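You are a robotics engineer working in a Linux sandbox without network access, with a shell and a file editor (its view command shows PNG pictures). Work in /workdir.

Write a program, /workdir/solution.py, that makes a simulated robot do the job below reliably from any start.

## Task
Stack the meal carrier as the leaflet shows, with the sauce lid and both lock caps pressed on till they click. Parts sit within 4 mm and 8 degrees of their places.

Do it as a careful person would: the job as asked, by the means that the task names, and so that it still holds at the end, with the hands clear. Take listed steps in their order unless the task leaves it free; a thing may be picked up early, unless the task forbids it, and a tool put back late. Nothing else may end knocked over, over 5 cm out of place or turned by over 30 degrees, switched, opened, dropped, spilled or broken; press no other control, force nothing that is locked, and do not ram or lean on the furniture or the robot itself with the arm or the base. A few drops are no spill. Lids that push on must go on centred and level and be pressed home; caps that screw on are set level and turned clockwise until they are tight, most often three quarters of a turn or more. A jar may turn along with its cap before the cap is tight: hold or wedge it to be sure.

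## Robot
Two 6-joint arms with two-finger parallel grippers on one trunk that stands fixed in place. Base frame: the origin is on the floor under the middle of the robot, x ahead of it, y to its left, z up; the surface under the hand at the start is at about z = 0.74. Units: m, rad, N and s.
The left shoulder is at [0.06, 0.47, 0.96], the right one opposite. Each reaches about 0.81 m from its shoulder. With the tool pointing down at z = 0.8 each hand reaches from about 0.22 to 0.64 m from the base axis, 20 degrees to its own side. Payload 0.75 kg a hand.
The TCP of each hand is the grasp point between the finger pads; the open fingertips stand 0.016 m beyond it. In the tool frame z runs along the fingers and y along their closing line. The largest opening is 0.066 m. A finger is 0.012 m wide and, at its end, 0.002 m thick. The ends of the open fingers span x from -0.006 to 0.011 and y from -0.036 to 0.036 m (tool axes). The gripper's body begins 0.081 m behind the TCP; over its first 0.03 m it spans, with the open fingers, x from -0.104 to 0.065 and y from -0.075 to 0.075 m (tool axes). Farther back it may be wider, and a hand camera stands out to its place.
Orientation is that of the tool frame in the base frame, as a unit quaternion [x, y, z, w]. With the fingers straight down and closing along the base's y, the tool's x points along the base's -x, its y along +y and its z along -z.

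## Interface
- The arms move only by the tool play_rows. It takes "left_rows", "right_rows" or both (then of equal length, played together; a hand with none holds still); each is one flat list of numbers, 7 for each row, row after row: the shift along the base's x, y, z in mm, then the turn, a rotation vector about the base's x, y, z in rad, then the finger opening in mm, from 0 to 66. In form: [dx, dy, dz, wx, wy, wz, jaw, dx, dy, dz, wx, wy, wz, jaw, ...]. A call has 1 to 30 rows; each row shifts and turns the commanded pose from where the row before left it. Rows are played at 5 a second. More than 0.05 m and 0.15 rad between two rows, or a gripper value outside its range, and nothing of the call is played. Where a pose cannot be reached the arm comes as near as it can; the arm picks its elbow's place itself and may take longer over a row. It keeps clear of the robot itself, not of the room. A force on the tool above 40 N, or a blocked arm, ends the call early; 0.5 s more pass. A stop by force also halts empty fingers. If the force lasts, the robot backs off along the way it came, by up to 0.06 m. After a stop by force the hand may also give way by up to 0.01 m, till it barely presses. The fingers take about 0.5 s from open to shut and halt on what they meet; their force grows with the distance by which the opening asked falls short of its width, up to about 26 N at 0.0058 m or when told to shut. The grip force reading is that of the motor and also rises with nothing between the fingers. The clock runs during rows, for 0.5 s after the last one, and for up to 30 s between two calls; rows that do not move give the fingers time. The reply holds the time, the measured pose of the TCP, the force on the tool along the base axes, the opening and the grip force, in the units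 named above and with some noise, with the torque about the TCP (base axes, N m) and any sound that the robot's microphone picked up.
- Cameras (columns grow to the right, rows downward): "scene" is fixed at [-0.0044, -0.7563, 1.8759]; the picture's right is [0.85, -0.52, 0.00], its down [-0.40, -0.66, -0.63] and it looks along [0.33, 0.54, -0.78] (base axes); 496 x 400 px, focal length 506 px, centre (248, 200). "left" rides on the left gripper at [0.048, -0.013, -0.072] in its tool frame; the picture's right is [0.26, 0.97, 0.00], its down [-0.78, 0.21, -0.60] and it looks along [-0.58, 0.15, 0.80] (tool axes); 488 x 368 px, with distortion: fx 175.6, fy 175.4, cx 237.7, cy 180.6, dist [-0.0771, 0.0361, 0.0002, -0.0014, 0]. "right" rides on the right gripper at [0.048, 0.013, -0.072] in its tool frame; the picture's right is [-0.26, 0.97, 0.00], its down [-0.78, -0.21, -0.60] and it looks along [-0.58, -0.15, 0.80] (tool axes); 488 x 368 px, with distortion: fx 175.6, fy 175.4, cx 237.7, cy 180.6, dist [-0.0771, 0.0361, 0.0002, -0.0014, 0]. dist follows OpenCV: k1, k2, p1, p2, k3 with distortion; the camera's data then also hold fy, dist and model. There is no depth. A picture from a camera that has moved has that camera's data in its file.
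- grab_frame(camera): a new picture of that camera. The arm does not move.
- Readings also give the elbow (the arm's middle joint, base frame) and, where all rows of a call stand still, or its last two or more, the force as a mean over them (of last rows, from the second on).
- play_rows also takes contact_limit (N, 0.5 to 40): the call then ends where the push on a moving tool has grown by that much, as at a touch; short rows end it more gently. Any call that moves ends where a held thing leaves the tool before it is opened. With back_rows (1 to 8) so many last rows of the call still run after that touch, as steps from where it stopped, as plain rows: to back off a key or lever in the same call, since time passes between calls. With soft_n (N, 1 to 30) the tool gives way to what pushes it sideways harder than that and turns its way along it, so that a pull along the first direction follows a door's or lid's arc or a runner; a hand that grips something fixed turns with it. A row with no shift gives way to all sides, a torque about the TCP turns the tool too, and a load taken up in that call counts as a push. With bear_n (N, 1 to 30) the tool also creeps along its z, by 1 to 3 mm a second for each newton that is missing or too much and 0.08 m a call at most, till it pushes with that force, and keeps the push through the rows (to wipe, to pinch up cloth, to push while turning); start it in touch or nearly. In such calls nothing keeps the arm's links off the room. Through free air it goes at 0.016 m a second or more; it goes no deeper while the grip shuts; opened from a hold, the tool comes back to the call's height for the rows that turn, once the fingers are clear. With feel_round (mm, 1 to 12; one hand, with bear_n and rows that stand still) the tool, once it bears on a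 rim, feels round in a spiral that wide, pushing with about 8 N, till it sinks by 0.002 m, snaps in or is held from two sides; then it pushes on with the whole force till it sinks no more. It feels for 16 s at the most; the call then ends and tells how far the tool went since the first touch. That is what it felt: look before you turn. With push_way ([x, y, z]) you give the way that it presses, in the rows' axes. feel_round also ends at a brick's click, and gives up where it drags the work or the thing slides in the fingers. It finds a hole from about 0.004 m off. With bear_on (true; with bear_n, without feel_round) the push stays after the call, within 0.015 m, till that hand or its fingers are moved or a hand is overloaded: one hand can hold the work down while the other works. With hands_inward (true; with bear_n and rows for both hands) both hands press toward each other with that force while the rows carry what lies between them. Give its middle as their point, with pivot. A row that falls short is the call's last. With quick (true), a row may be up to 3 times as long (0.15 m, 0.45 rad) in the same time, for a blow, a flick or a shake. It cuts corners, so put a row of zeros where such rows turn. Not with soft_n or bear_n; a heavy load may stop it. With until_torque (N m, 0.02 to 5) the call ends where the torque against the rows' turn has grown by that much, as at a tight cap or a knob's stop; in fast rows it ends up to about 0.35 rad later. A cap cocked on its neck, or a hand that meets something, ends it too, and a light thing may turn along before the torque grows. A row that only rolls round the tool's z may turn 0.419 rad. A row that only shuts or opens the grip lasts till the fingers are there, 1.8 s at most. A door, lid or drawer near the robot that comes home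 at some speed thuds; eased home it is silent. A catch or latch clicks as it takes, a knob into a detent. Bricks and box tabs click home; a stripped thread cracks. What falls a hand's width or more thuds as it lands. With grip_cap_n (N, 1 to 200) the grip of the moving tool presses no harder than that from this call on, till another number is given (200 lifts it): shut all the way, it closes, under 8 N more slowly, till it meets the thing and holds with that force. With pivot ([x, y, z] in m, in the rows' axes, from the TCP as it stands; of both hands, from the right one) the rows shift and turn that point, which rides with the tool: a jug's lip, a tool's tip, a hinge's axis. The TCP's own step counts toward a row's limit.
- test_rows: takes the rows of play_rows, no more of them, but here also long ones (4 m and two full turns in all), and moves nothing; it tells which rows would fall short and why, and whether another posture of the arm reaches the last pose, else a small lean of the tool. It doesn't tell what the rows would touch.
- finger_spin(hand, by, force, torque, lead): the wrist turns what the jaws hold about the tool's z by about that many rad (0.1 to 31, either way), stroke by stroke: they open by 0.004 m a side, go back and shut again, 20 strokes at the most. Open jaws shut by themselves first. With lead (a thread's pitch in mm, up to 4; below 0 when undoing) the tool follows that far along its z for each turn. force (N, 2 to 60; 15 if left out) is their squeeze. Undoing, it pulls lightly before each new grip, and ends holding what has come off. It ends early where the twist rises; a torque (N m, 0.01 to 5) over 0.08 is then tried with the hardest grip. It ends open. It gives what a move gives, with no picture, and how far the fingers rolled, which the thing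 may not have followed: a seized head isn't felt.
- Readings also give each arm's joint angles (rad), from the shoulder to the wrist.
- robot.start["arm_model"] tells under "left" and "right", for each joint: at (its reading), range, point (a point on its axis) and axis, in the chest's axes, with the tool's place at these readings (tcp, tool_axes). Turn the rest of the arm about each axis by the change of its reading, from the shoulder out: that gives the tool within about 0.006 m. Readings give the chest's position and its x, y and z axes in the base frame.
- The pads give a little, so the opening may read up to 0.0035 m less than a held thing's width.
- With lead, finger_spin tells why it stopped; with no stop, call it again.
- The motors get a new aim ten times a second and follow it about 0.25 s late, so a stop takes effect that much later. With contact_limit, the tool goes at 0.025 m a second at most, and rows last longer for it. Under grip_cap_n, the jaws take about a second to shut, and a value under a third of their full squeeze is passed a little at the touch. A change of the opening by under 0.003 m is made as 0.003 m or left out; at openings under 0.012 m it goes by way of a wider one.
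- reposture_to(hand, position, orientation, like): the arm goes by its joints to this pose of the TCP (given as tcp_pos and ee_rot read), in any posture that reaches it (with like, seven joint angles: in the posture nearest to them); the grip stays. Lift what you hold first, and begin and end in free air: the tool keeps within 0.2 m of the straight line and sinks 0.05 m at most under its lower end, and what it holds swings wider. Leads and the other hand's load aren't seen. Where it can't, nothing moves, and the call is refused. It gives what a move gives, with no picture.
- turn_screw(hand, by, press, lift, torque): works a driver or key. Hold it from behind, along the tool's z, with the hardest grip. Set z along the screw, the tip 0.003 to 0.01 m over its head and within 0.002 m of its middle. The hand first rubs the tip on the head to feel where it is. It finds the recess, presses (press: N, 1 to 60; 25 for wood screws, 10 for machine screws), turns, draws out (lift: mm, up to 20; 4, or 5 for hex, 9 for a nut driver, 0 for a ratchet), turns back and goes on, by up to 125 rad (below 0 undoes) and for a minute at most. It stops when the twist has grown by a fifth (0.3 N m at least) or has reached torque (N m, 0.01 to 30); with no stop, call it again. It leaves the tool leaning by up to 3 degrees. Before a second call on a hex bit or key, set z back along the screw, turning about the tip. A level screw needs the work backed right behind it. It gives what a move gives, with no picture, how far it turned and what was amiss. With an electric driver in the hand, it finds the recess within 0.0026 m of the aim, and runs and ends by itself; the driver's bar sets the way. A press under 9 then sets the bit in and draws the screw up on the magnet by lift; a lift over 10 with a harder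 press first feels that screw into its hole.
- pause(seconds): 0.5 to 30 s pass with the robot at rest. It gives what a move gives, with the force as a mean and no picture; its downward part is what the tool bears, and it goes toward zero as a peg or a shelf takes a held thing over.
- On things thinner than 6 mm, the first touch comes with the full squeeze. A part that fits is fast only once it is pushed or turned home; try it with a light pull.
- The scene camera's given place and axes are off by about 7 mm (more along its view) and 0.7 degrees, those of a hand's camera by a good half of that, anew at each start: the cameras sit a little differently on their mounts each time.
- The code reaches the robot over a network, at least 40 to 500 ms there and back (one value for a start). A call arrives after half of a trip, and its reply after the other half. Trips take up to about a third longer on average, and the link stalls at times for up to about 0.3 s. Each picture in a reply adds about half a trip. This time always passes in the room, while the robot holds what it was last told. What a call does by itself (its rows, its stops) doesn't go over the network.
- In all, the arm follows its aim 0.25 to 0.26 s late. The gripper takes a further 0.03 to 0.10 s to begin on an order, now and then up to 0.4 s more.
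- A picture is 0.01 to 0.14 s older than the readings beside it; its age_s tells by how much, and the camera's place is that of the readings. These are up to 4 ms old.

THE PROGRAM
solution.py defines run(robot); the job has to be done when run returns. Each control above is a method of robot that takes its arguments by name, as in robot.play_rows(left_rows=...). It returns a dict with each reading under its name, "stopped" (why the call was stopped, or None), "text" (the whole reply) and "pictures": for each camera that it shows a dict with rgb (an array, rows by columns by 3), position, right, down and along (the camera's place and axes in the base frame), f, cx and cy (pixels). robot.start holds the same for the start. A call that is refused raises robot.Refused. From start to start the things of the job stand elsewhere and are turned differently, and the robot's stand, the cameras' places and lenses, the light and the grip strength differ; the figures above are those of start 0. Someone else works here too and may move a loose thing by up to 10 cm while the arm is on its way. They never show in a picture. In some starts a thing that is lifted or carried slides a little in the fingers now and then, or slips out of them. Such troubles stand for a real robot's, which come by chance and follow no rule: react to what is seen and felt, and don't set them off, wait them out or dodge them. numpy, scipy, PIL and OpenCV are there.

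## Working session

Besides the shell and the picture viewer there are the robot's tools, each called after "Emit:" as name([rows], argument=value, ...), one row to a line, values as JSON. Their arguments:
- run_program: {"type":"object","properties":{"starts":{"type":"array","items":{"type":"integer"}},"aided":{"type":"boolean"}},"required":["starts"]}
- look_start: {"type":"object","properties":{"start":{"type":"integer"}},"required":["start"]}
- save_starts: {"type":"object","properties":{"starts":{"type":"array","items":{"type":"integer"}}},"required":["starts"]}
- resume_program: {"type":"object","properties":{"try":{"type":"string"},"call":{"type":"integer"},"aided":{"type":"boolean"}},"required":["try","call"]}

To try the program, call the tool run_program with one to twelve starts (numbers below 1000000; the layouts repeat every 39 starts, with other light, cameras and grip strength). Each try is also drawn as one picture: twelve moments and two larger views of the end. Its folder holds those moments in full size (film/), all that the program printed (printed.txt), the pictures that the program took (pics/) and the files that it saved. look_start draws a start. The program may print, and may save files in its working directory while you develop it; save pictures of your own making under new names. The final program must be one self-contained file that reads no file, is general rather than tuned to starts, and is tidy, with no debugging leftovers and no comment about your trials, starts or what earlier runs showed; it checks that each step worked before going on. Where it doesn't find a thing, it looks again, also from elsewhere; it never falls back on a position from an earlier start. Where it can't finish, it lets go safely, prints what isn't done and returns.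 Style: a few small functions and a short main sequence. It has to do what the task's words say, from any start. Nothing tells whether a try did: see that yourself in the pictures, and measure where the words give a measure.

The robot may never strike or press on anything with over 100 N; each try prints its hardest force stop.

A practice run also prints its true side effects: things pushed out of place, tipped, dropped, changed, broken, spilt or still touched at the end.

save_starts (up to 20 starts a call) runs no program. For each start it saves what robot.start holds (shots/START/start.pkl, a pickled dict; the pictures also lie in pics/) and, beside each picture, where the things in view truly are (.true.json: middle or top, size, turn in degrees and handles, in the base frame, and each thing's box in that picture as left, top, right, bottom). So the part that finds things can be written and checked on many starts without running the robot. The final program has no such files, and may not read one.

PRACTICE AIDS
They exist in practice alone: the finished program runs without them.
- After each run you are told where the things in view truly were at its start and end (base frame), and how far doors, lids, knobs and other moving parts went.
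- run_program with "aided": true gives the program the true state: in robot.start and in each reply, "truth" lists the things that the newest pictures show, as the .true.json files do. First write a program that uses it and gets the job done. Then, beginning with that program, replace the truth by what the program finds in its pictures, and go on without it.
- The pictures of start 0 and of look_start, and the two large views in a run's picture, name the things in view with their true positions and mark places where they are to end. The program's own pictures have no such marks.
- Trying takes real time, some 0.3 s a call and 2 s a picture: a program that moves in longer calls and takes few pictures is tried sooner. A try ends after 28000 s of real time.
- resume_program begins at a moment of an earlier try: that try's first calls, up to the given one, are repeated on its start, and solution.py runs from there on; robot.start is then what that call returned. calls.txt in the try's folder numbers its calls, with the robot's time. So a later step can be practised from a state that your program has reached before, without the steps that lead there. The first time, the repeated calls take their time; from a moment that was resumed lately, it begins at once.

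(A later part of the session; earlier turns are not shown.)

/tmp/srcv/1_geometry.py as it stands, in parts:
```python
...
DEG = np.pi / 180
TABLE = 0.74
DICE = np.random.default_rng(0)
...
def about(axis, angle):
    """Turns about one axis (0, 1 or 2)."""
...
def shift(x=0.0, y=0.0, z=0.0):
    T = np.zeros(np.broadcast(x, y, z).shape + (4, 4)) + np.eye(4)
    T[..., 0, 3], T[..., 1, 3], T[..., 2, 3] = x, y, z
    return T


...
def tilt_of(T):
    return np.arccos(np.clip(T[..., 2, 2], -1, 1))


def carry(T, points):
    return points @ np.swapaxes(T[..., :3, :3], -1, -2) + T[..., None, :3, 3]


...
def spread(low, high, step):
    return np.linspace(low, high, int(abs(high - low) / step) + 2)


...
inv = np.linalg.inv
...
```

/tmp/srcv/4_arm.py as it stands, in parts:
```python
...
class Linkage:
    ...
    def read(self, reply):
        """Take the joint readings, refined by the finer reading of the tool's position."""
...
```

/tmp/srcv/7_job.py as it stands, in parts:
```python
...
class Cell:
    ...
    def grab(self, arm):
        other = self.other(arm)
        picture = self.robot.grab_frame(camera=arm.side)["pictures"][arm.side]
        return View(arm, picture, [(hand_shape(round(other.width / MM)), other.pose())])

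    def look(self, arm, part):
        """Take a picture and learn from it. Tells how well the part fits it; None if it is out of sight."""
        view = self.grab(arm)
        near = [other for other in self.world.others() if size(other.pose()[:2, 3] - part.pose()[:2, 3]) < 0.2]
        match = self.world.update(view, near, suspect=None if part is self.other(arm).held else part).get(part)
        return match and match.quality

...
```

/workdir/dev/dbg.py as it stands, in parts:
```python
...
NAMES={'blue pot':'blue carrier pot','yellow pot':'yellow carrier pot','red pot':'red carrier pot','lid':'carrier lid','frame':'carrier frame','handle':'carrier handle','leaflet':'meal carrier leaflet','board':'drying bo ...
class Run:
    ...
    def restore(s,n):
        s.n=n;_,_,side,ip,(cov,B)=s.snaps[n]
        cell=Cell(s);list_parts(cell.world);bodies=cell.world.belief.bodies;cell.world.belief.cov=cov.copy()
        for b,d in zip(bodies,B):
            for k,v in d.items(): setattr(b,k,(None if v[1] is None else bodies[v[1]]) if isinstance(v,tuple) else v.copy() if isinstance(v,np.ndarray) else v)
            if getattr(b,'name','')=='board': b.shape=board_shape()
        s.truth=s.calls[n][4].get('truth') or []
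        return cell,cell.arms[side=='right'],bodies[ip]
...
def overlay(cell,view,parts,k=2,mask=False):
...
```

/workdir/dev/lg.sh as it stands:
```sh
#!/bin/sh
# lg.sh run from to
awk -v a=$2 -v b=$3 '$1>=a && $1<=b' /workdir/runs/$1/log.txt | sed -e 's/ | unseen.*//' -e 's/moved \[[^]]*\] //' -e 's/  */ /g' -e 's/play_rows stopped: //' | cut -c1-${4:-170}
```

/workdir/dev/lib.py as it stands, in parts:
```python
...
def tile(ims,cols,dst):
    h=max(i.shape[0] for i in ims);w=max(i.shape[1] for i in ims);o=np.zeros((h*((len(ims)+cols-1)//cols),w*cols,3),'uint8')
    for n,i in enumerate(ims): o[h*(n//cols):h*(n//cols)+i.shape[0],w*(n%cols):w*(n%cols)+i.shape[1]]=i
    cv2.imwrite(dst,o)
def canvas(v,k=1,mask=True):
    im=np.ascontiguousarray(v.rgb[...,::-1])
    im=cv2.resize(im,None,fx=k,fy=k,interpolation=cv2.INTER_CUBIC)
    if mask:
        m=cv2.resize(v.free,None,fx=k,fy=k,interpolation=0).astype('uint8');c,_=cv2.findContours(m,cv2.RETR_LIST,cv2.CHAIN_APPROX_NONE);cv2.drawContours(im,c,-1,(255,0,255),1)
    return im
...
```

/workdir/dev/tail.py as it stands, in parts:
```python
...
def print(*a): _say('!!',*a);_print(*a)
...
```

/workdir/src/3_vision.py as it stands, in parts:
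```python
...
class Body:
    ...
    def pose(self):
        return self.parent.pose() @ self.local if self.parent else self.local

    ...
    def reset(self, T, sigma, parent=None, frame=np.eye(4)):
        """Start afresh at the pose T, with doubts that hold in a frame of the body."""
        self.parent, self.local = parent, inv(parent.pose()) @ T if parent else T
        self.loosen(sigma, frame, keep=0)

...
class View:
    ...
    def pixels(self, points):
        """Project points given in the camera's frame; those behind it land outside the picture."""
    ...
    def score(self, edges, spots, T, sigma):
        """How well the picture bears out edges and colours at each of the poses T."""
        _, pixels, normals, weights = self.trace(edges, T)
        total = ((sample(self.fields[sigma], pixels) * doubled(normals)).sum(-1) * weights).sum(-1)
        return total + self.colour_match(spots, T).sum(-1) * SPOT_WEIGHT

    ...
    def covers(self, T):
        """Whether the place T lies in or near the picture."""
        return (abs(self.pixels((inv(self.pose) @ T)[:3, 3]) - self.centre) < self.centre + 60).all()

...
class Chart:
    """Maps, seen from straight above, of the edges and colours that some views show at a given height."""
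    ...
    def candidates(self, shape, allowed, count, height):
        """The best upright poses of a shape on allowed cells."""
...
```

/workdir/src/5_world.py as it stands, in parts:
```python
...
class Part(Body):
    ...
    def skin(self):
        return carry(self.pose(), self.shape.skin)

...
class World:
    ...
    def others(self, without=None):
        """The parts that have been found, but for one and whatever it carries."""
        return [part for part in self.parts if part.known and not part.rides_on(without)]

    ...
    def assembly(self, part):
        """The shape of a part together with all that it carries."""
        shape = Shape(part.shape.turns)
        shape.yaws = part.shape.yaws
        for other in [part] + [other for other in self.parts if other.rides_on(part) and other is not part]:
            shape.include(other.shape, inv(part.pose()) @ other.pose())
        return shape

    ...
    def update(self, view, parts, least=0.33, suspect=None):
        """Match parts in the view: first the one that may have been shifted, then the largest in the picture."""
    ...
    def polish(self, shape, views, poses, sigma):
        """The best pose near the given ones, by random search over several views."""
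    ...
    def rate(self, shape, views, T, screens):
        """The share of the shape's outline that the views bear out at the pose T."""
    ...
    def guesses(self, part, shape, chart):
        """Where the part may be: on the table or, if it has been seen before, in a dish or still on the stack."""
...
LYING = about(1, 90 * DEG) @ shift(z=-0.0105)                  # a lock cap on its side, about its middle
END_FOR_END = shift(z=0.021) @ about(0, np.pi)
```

```bash
cd /workdir; dev/lg.sh 026_start103 0 200 220 | head -120
```

```text
 38 57.2 search leaflet 0.39 [755 89 740]
 38 57.2 search blue pot 0.37 [335 220 740]
 38 57.2 search yellow pot 0.46 [482 232 740]
 38 57.2 search red pot 0.51 [447 449 740]
 38 57.2 search lid 0.62 [318 -154 740]
 38 57.2 search lid 0.61 [304 -337 740]
 38 57.2 search lid 0.58 [491 -142 740]
 38 57.2 search frame 0.55 [356 20 740]
 38 57.2 search board 0.52 [476 -304 740]
 38 57.2 search handle 0.45 [511 26 740]
 38 57.2 search sauce tub 0.32 [595 -23 740]
 38 57.2 search sauce lid 0.55 [713 -207 740]
 38 57.2 search lock cap 0.41 [476 -354 749]
 38 57.2 search lock cap 0.35 [611 -338 740]
 38 57.2 survey leaflet [754 94 740] | blue pot [335 219 740] | yellow pot [482 231 740] | red pot [447 447 740] | lid [318 -154 740] | lid [304 -337 740] | lid [491 -142 740] | frame [356 21 740] | board [477 -303 740] 
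 38 57.2 pick frame right tilt 60
 40 92.3 look r q0.59 w155 frame err[1.3 -6.5 -0.2] y-0.3 t0/0 true[355 26] foot740
 42 95.3 look r q0.60 w140 frame err[1.3 -6.6 -0.2] y-0.3 t0/0 true[355 26] foot740
 44 97.9 look r q0.65 w126 frame err[1.4 -6.8 -0.2] y-0.2 t0/0 true[355 26] foot740
 45 99.4 home [0.7 0.2 1.8] [0.0 -0.3 0.1]
 46 101.1 width 1.5
 54 108.7 release
 56 111.6 find frame
 61 124.4 search frame 0.54 [324 -1 740]
 61 124.4 STACK blue pot
 61 124.4 pick blue pot left tilt 12
 63 130.2 look l q0.52 w228 blue pot err[3.0 -2.8 0.2] y-1.4 t0/0 true[333 222] foot740
 65 133.3 look l q0.49 w224 blue pot err[3.2 -2.6 0.2] y-1.5 t0/0 true[333 222] foot740
 67 135.9 look l q0.50 w215 blue pot err[3.2 -2.6 0.1] y-1.5 t0/0 true[333 222] foot740
 67 135.9 home [-0.2 -0.2 0.2] [0.3 0.3 0.2]
 68 137.9 width 2.2
 70 139.8 look l q0.51 w182 blue pot err[2.3 -1.9 0.3] y-1.8 t1/1 true[332 222] foot777
 72 148.4 look l q0.59 w183 blue pot err[0.0 -4.5 1.8] y-0.8 t1/1 true[323 6] foot942 | q0.54 frame err[0.9 -3.9 -0.3] y-0.6 t0/0 true[323 5] foot740
 74 152.7 look r q0.52 w149 blue pot err[0.5 -5.3 2.6] y-0.7 t1/1 true[322 7] foot940 | q0.45 frame err[1.0 -4.9 -0.3] y-0.5 t0/0 true[323 5] foot740
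 77 156.7 look l q0.56 w182 blue pot err[0.5 -5.5 2.7] y-0.6 t0/0 true[323 6] foot907 | q0.50 frame err[1.2 -4.7 -0.2] y-0.5 t0/0 true[323 5] foot740
 78 156.7 look r q0.48 w226 blue pot err[0.4 -5.5 2.1] y-0.6 t0/0 true[323 6] foot906 | q0.35 frame err[1.3 -5.0 -0.2] y-0.5 t0/0 true[323 5] foot740
 85 165.1 home [1.0 -0.3 1.4] [-0.5 0.2 0.0]
 87 169.6 press 2 [0.7 1.2 0.8] [0.2 0.0 0.0]
 88 169.6 look l q0.58 w182 blue pot err[0.7 -5.4 1.4] y-0.5 t1/0 true[323 4] foot880 | q0.53 frame err[1.1 -4.8 -0.2] y-0.3 t0/0 true[323 5] foot740
 89 169.6 look r q0.48 w271 blue pot err[0.9 -5.2 1.2] y-0.3 t0/0 true[323 4] foot880 | q0.37 frame err[1.5 -5.3 -0.2] y-0.0 t0/0 true[323 5] foot740
 91 179.1 press 2 [-1.8 3.3 -1.8] [0.4 0.1 -0.4]
 92 181.1 press 0 [-1.8 3.0 -1.2] [0.4 0.2 0.1]
 92 181.1 release
 95 184.0 look l q0.58 w212 blue pot err[-0.4 -3.8 1.0] y-1.2 t0/0 true[326 1] foot745 | q0.49 frame err[-0.3 -3.1 -0.0] y-0.9 t0/0 true[325 2] foot740
 96 184.0 look r q0.49 w245 blue pot err[-0.2 -4.7 0.8] y-1.0 t0/0 true[326 1] foot745 | q0.47 frame err[-0.2 -3.6 -0.1] y-0.9 t0/0 true[325 2] foot740
 96 184.0 STACK divider
 96 184.0 pick divider right tilt 15
 99 195.8 look r q0.45 w64 divider err[-0.6 -8.3 -0.1] y-1.1 t0/0 true[527 -295] foot749
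 101 199.0 look r q0.56 w65 divider err[-0.5 -8.3 -0.1] y-1.1 t0/0 true[527 -295] foot749
 103 201.5 look r q0.64 w68 divider err[-0.5 -8.2 -0.1] y-1.0 t0/0 true[527 -295] foot749
 104 203.0 home [-0.5 -0.8 0.1] [0.1 -0.1 -0.0]
 105 204.5 width 1.8
 107 206.4 look r q0.57 w29 divider err[-0.3 -8.3 0.2] y-0.7 t0/0 true[527 -295] foot788
 109 211.4 look r q0.75 w29 divider err[0.5 -5.9 0.9] y-0.3 t1/2 true[322 4] foot940 | q0.55 blue pot err[-0.2 -5.3 0.9] y-1.0 t0/0 true[326 1] foot745
 111 215.1 look l unseen divider err[-0.3 -5.6 1.0] y-0.2 t1/2 true[323 4] foot940 | q0.51 blue pot err[-0.4 -5.1 0.8] y-0.8 t0/0 true[326 1] foot745
 114 223.5 look r q0.82 w28 divider err[0.5 -5.1 -0.8] y0.2 t0/0 true[323 -2] foot808 | q0.49 blue pot err[-0.4 -5.4 0.9] y-0.7 t0/0 true[326 1] foot745
 115 223.5 look l q0.47 w58 divider err[-0.4 -4.8 1.4] y-0.5 t1/0 true[323 -2] foot808 | q0.47 blue pot err[-0.5 -5.2 0.9] y-0.6 t0/0 true[326 1] foot745
 122 232.2 home [-1.9 -1.1 -0.4] [-0.5 0.7 0.0]
 124 236.3 press 2 [1.4 -0.7 -0.3] [-0.2 -0.2 0.1]
 125 236.3 look r q0.66 w20 divider err[-0.9 -5.7 0.4] y-0.6 t0/0 true[325 2] foot779 | q0.58 blue pot err[-0.4 -5.5 1.0] y-0.7 t0/0 true[326 1] foot745
 126 236.3 look l q0.39 w47 divider err[0.1 -6.0 1.0] y-0.3 t1/0 true[325 2] foot779 | q0.44 blue pot err[-0.4 -5.5 0.9] y-0.6 t0/0 true[326 1] foot745
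 128 241.3 press 2 [0.4 -0.3 -0.7] [-0.1 -0.1 -0.1]
 129 243.3 press 0 [-0.4 -1.8 -2.7] [-0.2 -0.0 -0.0]
 129 243.3 release
 132 246.2 look r q0.78 w37 divider err[-1.4 -6.5 1.0] y-0.5 t4/0 true[327 2] foot748 | q0.52 blue pot err[-0.2 -6.2 1.0] y-0.7 t0/0 true[326 2] foot745
 133 246.2 look l q0.42 w39 divider err[-1.5 -6.3 0.5] y-0.5 t4/0 true[327 2] foot748 | q0.46 blue pot err[-0.2 -6.0 0.9] y-0.7 t0/0 true[326 2] foot745
 133 246.2 !! divider: it does not sit right
 133 246.2 find divider
 138 261.2 search divider 0.41 [207 -23 740]
 138 261.2 STACK divider
 138 261.2 aside divider
 138 261.2 !! divider: it cannot be reached
 138 261.2 find divider
 142 274.6 search divider 0.37 [276 39 740]
 142 274.6 STACK divider
 142 274.6 aside divider
 142 274.6 pick divider left tilt 0
 145 287.5 look l q0.17 w37 divider err[-48.8 37.1 -8.0] y-76.3 t0/0 true[327 2] foot748
 146 289.1 !! divider: it is not where it was
 146 289.1 find divider
 151 305.9 search divider 0.30 [340 -105 743]
 169 350.3 search divider 0.27 [463 127 740]
 173 363.0 search divider 0.22 [507 178 740]
 173 363.0 STACK divider
 173 363.0 aside divider
 173 363.0 pick divider left tilt 0
 175 368.4 look l q0.05 w51 divider err[136.1 125.1 -8.0] y57.2 t0/0 true[327 2] foot748
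 176 370.0 !! divider: it is not where it was
 176 370.0 find divider
 180 375.9 search divider 0.30 [381 7 748]
 199 433.3 search divider 0.56 [228 614 740]
```

```bash
cd /workdir; grep -n '!!' runs/026_start113/log.txt | head; awk '/STACK lock cap/{f=1} f' runs/026_start113/log.txt | sed -e 's/ | unseen.*//' | cut -c1-200 | tail -70; head -16 runs/026_start113/log.txt | cut -c1-100
```

```text
285: 500  880.2 !! lock cap: it is not where it was
291: 507  899.1 !! lock cap: there is no free way
294: 510  904.9 !! lock cap: there is no free way
297: 513  910.6 !! lock cap: there is no free way
300: 516  916.4 !! lock cap: there is no free way
301: 516  916.4 !! Stopped: gave up on the lock cap. Not stacked: lock cap.
 442  761.7 STACK lock cap
 442  761.7 pick lock cap right tilt 15
 445  770.4   look r q0.69 w45 moved [-0.5 -1.1 -0.0] lock cap err[-1.9 -8.1 0.5] y0.0 t0/0 true[526 -510] foot740
 447  773.6   look r q0.74 w56 moved [-0.0 -0.2 -0.0] lock cap err[-1.9 -8.4 0.4] y0.0 t0/0 true[526 -510] foot740
 449  776.3   look r q0.76 w59 moved [-0.1 0.0 0.0] lock cap err[-2.0 -8.3 0.5] y0.0 t0/0 true[526 -510] foot740
 450  778.0   home [0.4 -0.5 1.5] [-0.1 -0.1 0.0]
 451  779.5   width 18.2
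 453  781.4   look r q0.78 w27 moved [-0.1 0.3 0.3] lock cap err[-1.8 -8.4 0.1] y0.0 t0/0 true[527 -511] foot781
 455  787.2   look r q0.81 w26 moved [-0.4 0.6 0.6] lock cap err[1.5 -2.7 -0.6] y0.0 t1/0 true[248 25] foot959 | q0.48 frame err[0.6 -3.4 -0.2] y0.4 t0/0 true[318 8] foot740
 457  791.4   look l q0.55 w41 moved [-0.9 -0.4 1.5] lock cap err[0.5 -3.3 0.8] y0.0 t0/0 true[248 25] foot958 | q0.52 frame err[0.5 -3.3 -0.2] y0.4 t0/0 true[318 8] foot740
 460  794.9   look r q0.79 w26 moved [0.2 0.2 -0.4] lock cap err[0.4 -3.4 0.5] y0.0 t0/1 true[250 27] foot943 | q0.44 frame err[0.5 -3.3 -0.2] y0.3 t0/0 true[318 8] foot740
 461  794.9   look l q0.54 w40 moved [-0.2 -0.1 0.2] lock cap err[0.2 -3.4 0.7] y0.0 t0/1 true[250 27] foot943 | q0.59 frame err[0.4 -3.3 -0.2] y0.3 t0/0 true[318 8] foot740
 461  794.9   home [0.1 0.3 0.2] [0.0 -0.1 0.1]
 463  800.1   press 2 [0.5 0.4 -0.9] [-0.2 -0.2 0.2]
 464  800.1   look r q0.64 w27 moved [0.1 0.2 -0.6] lock cap err[0.9 -3.3 -0.8] y0.0 t1/1 true[249 27] foot926 | q0.44 frame err[0.4 -3.4 -0.2] y0.3 t0/0 true[318 8] foot740
 465  800.1   look l q0.55 w40 moved [-0.4 -0.0 0.4] lock cap err[0.5 -3.4 -0.4] y0.0 t1/1 true[249 27] foot926 | q0.55 frame err[0.4 -3.3 -0.2] y0.4 t0/0 true[318 8] foot740
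 466  803.7    * play_rows stopped: None heard: snap 
 466  803.7   press 7 [0.9 0.4 0.6] [-0.2 -0.8 0.5]
 467  805.8   press 0 [1.5 0.3 0.6] [0.1 -0.3 0.1]
 467  805.8   release
 470  809.2   look r q0.58 w47 moved [-0.7 0.1 -0.1] lock cap err[0.5 -3.1 0.8] y0.0 t0/0 true[249 27] foot925 | q0.42 frame err[1.3 -3.3 -0.3] y-0.6 t0/0 true[317 8] foot740
 471  809.2   look l q0.34 w44 moved [-0.2 0.0 0.0] lock cap err[0.3 -3.1 0.9] y0.0 t0/0 true[249 27] foot925 | q0.56 frame err[1.2 -3.2 -0.3] y-0.5 t0/0 true[317 8] foot740
 471  809.2 STACK lock cap
 471  809.2 find lock cap
 476  823.3   search lock cap 0.23 [513 -458 750]
 493  860.0   search lock cap 0.39 [188 269 750]
 497  872.2   search lock cap 0.20 [207 280 750]
 497  872.2 aside lock cap
 497  872.2 pick lock cap left tilt 20
 499  878.5   look l q0.27 w49 moved [0.0 0.0 0.0] lock cap err[-62.4 242.7 -185.0] y0.0 t90/0 true[249 27] foot925
 500  880.2 !! lock cap: it is not where it was
 500  880.2 find lock cap
 504  889.2   search lock cap 0.38 [162 177 750]
 504  889.2 STACK lock cap
 504  889.2 find lock cap
 507  899.1    * play_rows stopped: None heard: None OOR
 507  899.1 !! lock cap: there is no free way
 507  899.1 find lock cap
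 510  904.9    * play_rows stopped: None heard: None OOR
 510  904.9 !! lock cap: there is no free way
 510  904.9 find lock cap
 513  910.6    * play_rows stopped: None heard: None OOR
 513  910.6 !! lock cap: there is no free way
 513  910.6 find lock cap
 516  916.4    * play_rows stopped: None heard: None OOR
 516  916.4 !! lock cap: there is no free way
 516  916.4 !! Stopped: gave up on the lock cap. Not stacked: lock cap.
 517  919.1 end cpu 183
  38   61.2   search leaflet 0.58 [830 -24 740]
  38   61.2   search blue pot 0.56 [426 177 740]
  38   61.2   search yellow pot 0.53 [617 180 740]
  38   61.2   search red pot 0.60 [548 384 740]
  38   61.2   search lid 0.64 [610 -190 740]
  38   61.2   search lid 0.62 [358 -446 740]
  38   61.2   search lid 0.56 [387 -184 740]
  38   61.2   search frame 0.61 [513 -14 740]
  38   61.2   search board 0.54 [533 -368 740]
  38   61.2   search handle 0.49 [304 12 740]
  38   61.2   search sauce tub 0.47 [515 -343 749]
  38   61.2   search sauce lid 0.59 [685 -367 740]
  38   61.2   search lock cap 0.39 [524 -517 740]
  38   61.2   search lock cap 0.35 [524 -467 750]
  38   61.2 survey leaflet [828 -20 740] | blue pot [426 176 740] | yellow pot [617 178 740] | red p
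  38   61.2 aside handle
```

```bash
cd /workdir; for s in 82 83 84 93 95 114; do echo == $s; grep -n -B2 -A3 '!!' runs/026_start$s/log.txt | sed -e 's/ | unseen.*//' | cut -c1-190 | head -40; tail -1 runs/026_start$s/log.txt; done
```

```text
== 82
 558  850.8 end cpu 176
== 83
52-  92  170.5 pick frame right tilt 45
53-  95  177.8   look r q0.11 w107 moved [0.0 -0.0 -0.0] frame err[61.1 -32.8 -0.4] y-4.3 t0/0 true[507 -33] foot740
54:  96  179.3 !! frame: it is not where it was
55-  96  179.3 find frame
56- 100  189.8   search frame 0.64 [509 -38 740]
57- 100  189.8 pick frame right tilt 45
--
152- 265  452.7   look r q0.41 w107 moved [-0.1 -0.1 0.0] sauce tub err[-4.9 -5.0 -4.8] y0.0 t0/18 true[391 -439] foot738
153- 267  455.0   look r q0.27 w112 moved [-0.0 0.0 -0.0] sauce tub err[-4.9 -4.9 -4.8] y0.0 t0/18 true[391 -439] foot738
154: 268  456.8 !! sauce tub: it is not where it was
155- 268  456.8 find sauce tub
156- 272  465.1   search sauce tub 0.38 [394 -441 743]
157- 272  465.1 STACK sauce tub
 574  918.5 end cpu 187
== 84
267- 505  797.1   look l q0.26 w41 moved [0.4 0.2 -0.2] handle err[-4.7 -8.2 -5.7] y-0.7 t1/22 true[328 11] foot915
268- 506  797.1   look r q0.20 w89 moved [-0.2 -0.2 0.0] handle err[-4.9 -8.4 -5.7] y-0.7 t1/23 true[328 11] foot914 | q0.46 frame err[-2.4 -3.4 -0.5] y1.2 t0/0 true[318 8] foot740
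269: 506  797.1 !! handle: it does not go in
270- 509  804.8   look l q0.15 w41 moved [-0.5 0.1 0.2] handle err[-4.8 1.9 -4.6] y-1.5 t1/25 true[414 253] foot768
271- 511  809.7   press 1 [-1.4 0.1 0.7] [0.0 0.2 0.1]
272- 511  809.7   release
 631  995.9 end cpu 183
== 93
 522  829.2 end cpu 167
== 95
228- 382  707.7 pick lid right tilt 15
229- 385  716.2   look r q0.02 w172 moved [-0.0 -0.0 0.0] lid err[-44.5 -66.8 -0.1] y0.0 t0/0 true[574 -137] foot740
230: 386  718.1 !! lid: it is not where it was
231- 386  718.1 find lid
232- 390  726.1   search lid 0.53 [576 -138 740]
233- 390  726.1 STACK lid
--
301- 524  981.0 pick lock cap right tilt 22
302- 526  989.0   look r q0.26 w35 moved [0.0 -0.0 0.0] lock cap err[3.3 2.8 1.5] y0.0 t87/89 true[478 -455] foot736
303: 527  990.7 !! lock cap: it is not where it was
304- 527  990.7 find lock cap
305- 531 1001.5   search lock cap 0.39 [480 -446 750]
306- 531 1001.5 STACK lock cap
 589 1116.5 end cpu 192
== 114
128- 237  393.8   search sauce tub 0.23 [635 -250 745]
129- 254  424.4   search sauce tub 0.14 [632 -250 747]
130: 254  424.4 !! sauce tub: the sauce tub is nowhere to be seen
131- 254  424.4 find sauce tub
132- 259  439.3   search sauce tub 0.17 [635 -251 746]
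133- 276  480.3   search sauce tub 0.07 [341 595 740]
134: 276  480.3 !! sauce tub: the sauce tub is nowhere to be seen
135- 276  480.3 find sauce tub
136- 281  494.0   search sauce tub 0.16 [635 -251 745]
137- 298  525.5   search sauce tub 0.24 [631 -248 747]
 640 1067.0 end cpu 203
```

```bash
cd /workdir; cat dev/lib.py; cat > dev/srch.py <<'EOF'
"""redo a search offline: RUN name firstcall lastcall [radius]"""
from dbg import *
def setup(R,name,a,b,k=0):
    n=max(m for m in R.snaps if m<a);cell,arm,p=R.restore(n);cell.look(arm,p)
    part=[p for p in cell.world.parts if p.name==name][k];views=[]
    for m in range(a,b+1):
        e=R.calls[m][4]
        if e.get('pictures'):
            R.n=m
            for x in cell.arms: x.read(e)
            arm=cell.arms['right' in e['pictures']];v=cell.grab(arm);cell.world.update(v,cell.world.others(part));views.append(v);R.truth=e.get('truth') or R.truth
    return cell,part,views
def allsearch(world,part,chart):
    results,shape,screens=[],world.assembly(part),world.screens(part)
    for poses,sigma,odds in world.guesses(part,shape,chart):
        views=[v for v in chart.views if v.covers(poses[0])]
        if views:
            best=world.polish(shape,views,poses,sigma)
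            for T in [best,best@END_FOR_END] if part.name=='lock cap' else [best]: results.append((world.rate(shape,views,T,screens),odds,T))
    return sorted(results,key=lambda r:-r[0]*r[1])
def show(cell,part,views,Ts,fn='/workdir/v/dbg.png',k=3,wh=(400,300)):
    ims=[]
    for T in [None]+Ts:
        for v in views:
            X=Ts[0] if T is None else T
            part.reset(X,np.zeros(6));im=canvas(v,k,False) if T is None else overlay(cell,v,[part],k)
            c=v.pixels(carry(inv(v.pose),part.skin()[::10])).mean(0)*k;w,h=wh
            x=int(np.clip(c[0]-w/2,0,im.shape[1]-w));y=int(np.clip(c[1]-h/2,0,im.shape[0]-h));ims.append(im[y:y+h,x:x+w])
    tile(ims,max(len(views),2)*(2 if len(views)<3 else 1),fn)
if __name__=='__main__':
    R=Run(sys.argv[1]);name,_,k=sys.argv[2].partition('#');cell,part,views=setup(R,name,int(sys.argv[3]),int(sys.argv[4]),int(k or 0))
    last=part.pose()[:2,3];print('last',part.pose()[:3,3],part.parent and part.parent.name,[(t['centre'],t['tilt'],t['yaw']) for t in R.truth if t['name']==NAMES.get(name,name)])
    r=allsearch(cell.world,part,Chart(views,last-.16,last+.16) if len(views)<3 else Chart(views))
    for q,o,T in r[:10]: print('%.2f x%.2f'%(q,o),(T[:3,3]*1000).round(),'tilt %.0f'%(tilt_of(T)/DEG),T[:3,2].round(2))
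    show(cell,part,views[:4],[x[2] for x in r[:3]])
EOF
python dev/srch.py 026_start113 'lock cap#1' 472 476
```

```text
import sys,glob,pickle,time,os
os.environ.setdefault('OMP_NUM_THREADS','1');os.environ.setdefault('OPENBLAS_NUM_THREADS','1')
import numpy as np,cv2
cv2.setNumThreads(1)
np.set_printoptions(precision=4,suppress=True,linewidth=200)
_src={_f:open(_f).read() for _f in sorted(glob.glob(os.environ.get('SRC','/workdir/src')+'/[0-9]_*.py'))}
for _k in filter(None,os.environ.get('VAR','').split('+')):
    for _a,_b in eval(open('/workdir/dev/variants.txt').read())[_k]:
        assert sum(t.count(_a) for t in _src.values())==1,_a
        _src={f:t.replace(_a,_b) for f,t in _src.items()}
for _f,_t in _src.items(): exec(compile(_t,_f,'exec'))
def tile(ims,cols,dst):
    h=max(i.shape[0] for i in ims);w=max(i.shape[1] for i in ims);o=np.zeros((h*((len(ims)+cols-1)//cols),w*cols,3),'uint8')
    for n,i in enumerate(ims): o[h*(n//cols):h*(n//cols)+i.shape[0],w*(n%cols):w*(n%cols)+i.shape[1]]=i
    cv2.imwrite(dst,o)
def canvas(v,k=1,mask=True):
    im=np.ascontiguousarray(v.rgb[...,::-1])
    im=cv2.resize(im,None,fx=k,fy=k,interpolation=cv2.INTER_CUBIC)
    if mask:
        m=cv2.resize(v.free,None,fx=k,fy=k,interpolation=0).astype('uint8');c,_=cv2.findContours(m,cv2.RETR_LIST,cv2.CHAIN_APPROX_NONE);cv2.drawContours(im,c,-1,(255,0,255),1)
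    return im
def dots(im,px,k=1,col=(0,255,0)):
    for p in (px+.5)*k-.5:
        x,y=int(round(p[0])),int(round(p[1]))
        if 0<=x<im.shape[1]-1 and 0<=y<im.shape[0]-1: im[y:y+1+(k>2),x:x+1+(k>2)]=col
    return im
def true_pose(t):
    c=t['centre'];return shift(c[0],c[1],t['foot_top_z'][0])@about(2,t['yaw']*DEG)
SEATED=(.2,.6,.8,.3)
RIV=[]
def HOOK(p,v,m,r): RIV.append((p.name,type(p.parent).__name__,m.quality,r.quality*r.tint**.3,m.weight,size(r.step[3:]-m.step[3:])/MM,size(r.step[:2]-m.step[:2])/DEG))
def inspect_loosen(cell,part,base,touch):
    class C: world=cell.world;look=lambda *a:0
    inspect(C(),part,base,[0],touch)Traceback (most recent call last):
  File "/workdir/dev/srch.py", line 31, in <module>
    R=Run(sys.argv[1]);name,_,k=sys.argv[2].partition('#');cell,part,views=setup(R,name,int(sys.argv[3]),int(sys.argv[4]),int(k or 0))
                                                                           ~~~~~^^^^^^^^^^^^^^^^^^^^^^^^^^^^^^^^^^^^^^^^^^^^^^^^^^^^^^
  File "/workdir/dev/srch.py", line 10, in setup
    for x in cell.arms: x.read(e)
                        ~~~~~~^^^
  File "/workdir/src/4_arm.py", line 74, in read
    self.q = np.delete(reply[self.side + "_joint angles"], 2)
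                       ~~~~~^^^^^^^^^^^^^^^^^^^^^^^^^^^^^
KeyError: 'left_joint angles'
```

```bash
cd /workdir; python - <<'EOF'
s=open('dev/srch.py').read()
s=s.replace("""        if e.get('pictures'):
            R.n=m
            for x in cell.arms: x.read(e)
""","""        if 'left_tcp_pos' in e:
            for x in cell.arms: x.read(e)
        if e.get('pictures'):
            R.n=m
""").replace("for m in range(a,b+1)","for m in range(n+1,b+1)").replace("views.append(v);","views+=[v]*(m>=a);")
open('dev/srch.py','w').write(s)
EOF
python dev/srch.py 026_start113 'lock cap#1' 472 476
```

```text
last [ 0.5249 -0.4672  0.7491] None [([0.249, 0.027, 0.935], 0, -177.0), ([0.527, -0.452, 0.749], 89, -179.0)]
0.26 x0.95 [ 513. -457.  750.] tilt 90 [0.93 0.38 0.  ]
0.24 x1.00 [ 523. -456.  740.] tilt 0 [0. 0. 1.]
0.22 x0.85 [ 514. -456.  743.] tilt 48 [0.75 0.05 0.66]
0.18 x0.95 [ 532. -450.  750.] tilt 90 [-0.93 -0.38 -0.  ]
0.18 x0.85 [ 530. -455.  757.] tilt 132 [-0.75 -0.05 -0.66]
0.15 x1.00 [ 523. -456.  761.] tilt 180 [ 0. -0. -1.]
0.14 x1.00 [ 580. -409.  770.] tilt 180 [ 0. -0. -1.]
0.14 x0.95 [ 569. -403.  759.] tilt 90 [ 0.95 -0.3  -0.  ]
0.13 x0.95 [ 589. -409.  759.] tilt 90 [-0.95  0.3   0.  ]
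0.11 x1.00 [ 580. -409.  749.] tilt 0 [0. 0. 1.]
```

View /workdir/v/dbg.png

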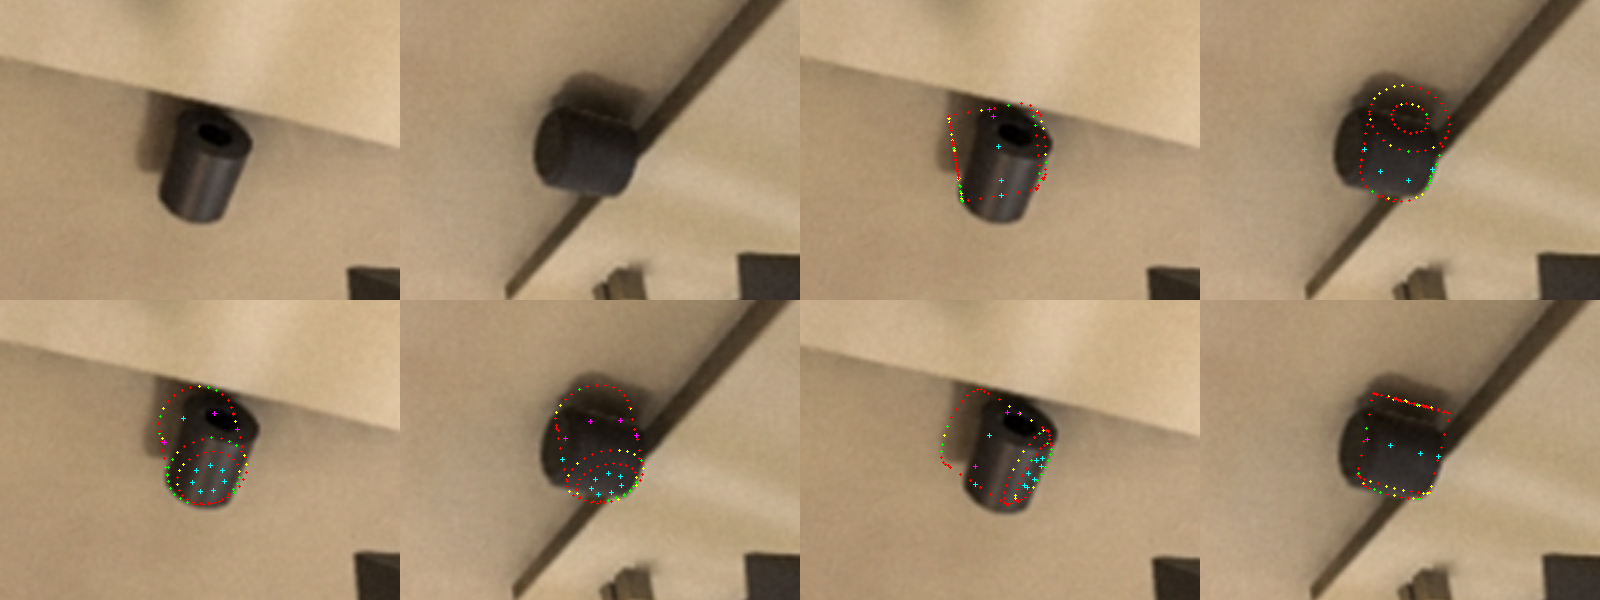

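```bash
cd /workdir; cat > dev/t1.py <<'EOF'
from srch import *
R=Run('026_start113');cell,part,views=setup(R,'lock cap',472,476,1);w=cell.world;shape=part.shape
last=part.pose()[:2,3];chart=Chart(views,last-.16,last+.16)
print([ (T[:3,3]*1000).round() for T in chart.candidates(shape,functools.partial(w.vacant,part),5,TABLE)])
T=shift(.525,-.46,.7497)@about(2,spread(0,2*np.pi,3*DEG))@LYING
def sc(P,f): return sum(v.score(shape.edges,shape.spots,inv(v.pose)@P,f) for v in views)
P=T[DICE.integers(len(T),size=40000)];P[:,:2,3]+=DICE.normal(0,.006,(40000,2))
out=[]
for f in(3,1.5):
    s=np.concatenate([sc(P[i:i+2000],f) for i in range(0,40000,2000)]);o=np.argsort(-s)[:8]
    for i in o: print(f,'%.1f'%s[i],((P[i]@shift(z=.0105))[:3,3]*1000).round(1),P[i,:3,2].round(2),'%.2f'%w.rate(shape,views,P[i],w.screens(part)))
    out.append(P[o[0]])
show(cell,part,views,out)
EOF
python dev/t1.py
```

```text
[array([ 520., -457.,  740.]), array([ 585., -407.,  740.]), array([ 430., -457.,  740.]), array([ 620., -372.,  740.]), array([ 440., -357.,  740.])]
3 69.6 [ 523.1 -453.9  749.7] [0.95 0.31 0.  ] 0.22
3 69.6 [ 522.6 -454.6  749.7] [0.95 0.31 0.  ] 0.23
3 69.5 [ 523.4 -453.7  749.7] [0.93 0.36 0.  ] 0.22
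3 69.5 [ 522.3 -454.3  749.7] [0.93 0.36 0.  ] 0.27
3 69.3 [ 523.5 -453.9  749.7] [0.95 0.31 0.  ] 0.18
3 69.3 [ 523.  -454.8  749.7] [0.97 0.26 0.  ] 0.18
3 69.1 [ 524.  -453.5  749.7] [0.95 0.31 0.  ] 0.19
3 69.1 [ 522.9 -454.1  749.7] [0.97 0.26 0.  ] 0.19
1.5 59.3 [ 525.2 -457.9  749.7] [ 0.05 -1.    0.  ] 0.48
1.5 58.5 [ 525.1 -457.9  749.7] [-0.05 -1.    0.  ] 0.43
1.5 58.0 [ 525.8 -457.8  749.7] [-0. -1.  0.] 0.47
1.5 58.0 [ 524.5 -457.8  749.7] [-0.05 -1.    0.  ] 0.43
1.5 57.9 [ 525.9 -457.9  749.7] [ 0.05 -1.    0.  ] 0.47
1.5 57.9 [ 525.  -457.3  749.7] [-0. -1.  0.] 0.48
1.5 57.9 [ 524.9 -457.5  749.7] [-0.05 -1.    0.  ] 0.43
1.5 57.4 [ 524.8 -458.2  749.7] [ 0.05 -1.    0.  ] 0.47
```

View /workdir/v/dbg.png

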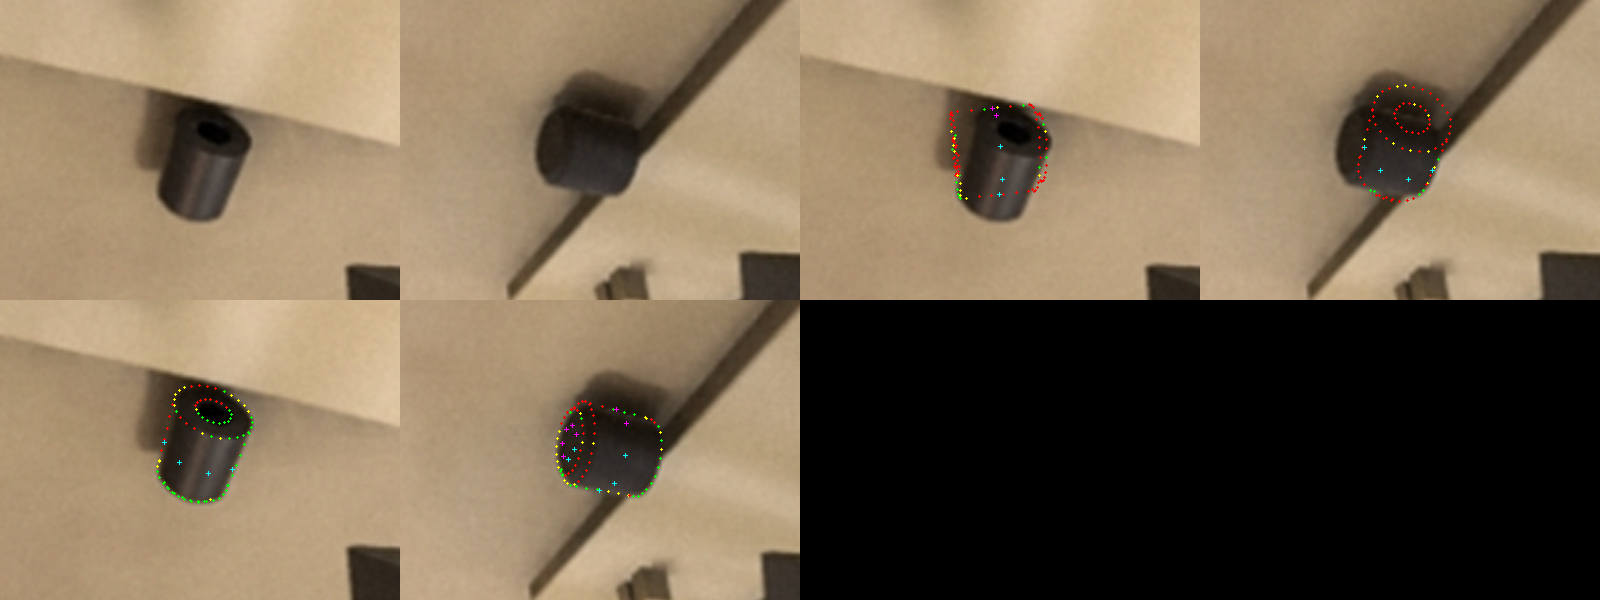

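```bash
cd /workdir; nproc; free -m | head -2; awk '$1>=230 && $1<=300' runs/026_start114/log.txt | cut -c1-150; python dev/srch.py 026_start114 'sauce tub' 233 237
```

```text
2
               total        used        free      shared  buff/cache   available
Mem:            3984         366        3327          13         525        3618
 231  382.0   look l q0.63 w204 moved [0.7 -0.7 -0.0] yellow pot err[0.1 -2.4 0.7] y-0.3 t0/0 true[308 3] foot802 | q0.61 frame err[0.4 -2.8 -0.2] y-0
 232  382.0   look r q0.50 w219 moved [-0.3 -0.1 -0.1] yellow pot err[-0.3 -2.5 0.6] y-0.3 t0/0 true[308 3] foot802 | q0.61 frame err[0.3 -2.7 -0.2] y
 232  382.0 STACK sauce tub
 232  382.0 find sauce tub
 237  393.8   search sauce tub 0.23 [635 -250 745]
 254  424.4   search sauce tub 0.14 [632 -250 747]
 254  424.4 !! sauce tub: the sauce tub is nowhere to be seen
 254  424.4 find sauce tub
 259  439.3   search sauce tub 0.17 [635 -251 746]
 276  480.3   search sauce tub 0.07 [341 595 740]
 276  480.3 !! sauce tub: the sauce tub is nowhere to be seen
 276  480.3 find sauce tub
 281  494.0   search sauce tub 0.16 [635 -251 745]
 298  525.5   search sauce tub 0.24 [631 -248 747]
last [ 0.6317 -0.249   0.7451] None [([0.638, -0.242, 0.759], 17, 164.0)]
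0.28 x0.85 [ 635. -250.  744.] tilt 18 [ 0.31 -0.02  0.95]
0.10 x1.00 [ 642. -250.  740.] tilt 0 [0. 0. 1.]
0.08 x0.85 [ 532. -221.  746.] tilt 20 [-0.14  0.3   0.94]
0.06 x0.85 [ 516. -147.  745.] tilt 12 [0.05 0.21 0.98]
0.04 x1.00 [ 523. -179.  740.] tilt 0 [0. 0. 1.]
0.04 x1.00 [ 526. -211.  749.] tilt 0 [0. 0. 1.]
0.03 x1.00 [ 513. -142.  742.] tilt 0 [0. 0. 1.]
0.03 x1.00 [ 531. -214.  740.] tilt 0 [0. 0. 1.]
0.02 x1.00 [ 577. -331.  749.] tilt 0 [0. 0. 1.]
0.02 x0.85 [ 580. -327.  744.] tilt 19 [ 0.32 -0.04  0.95]
```

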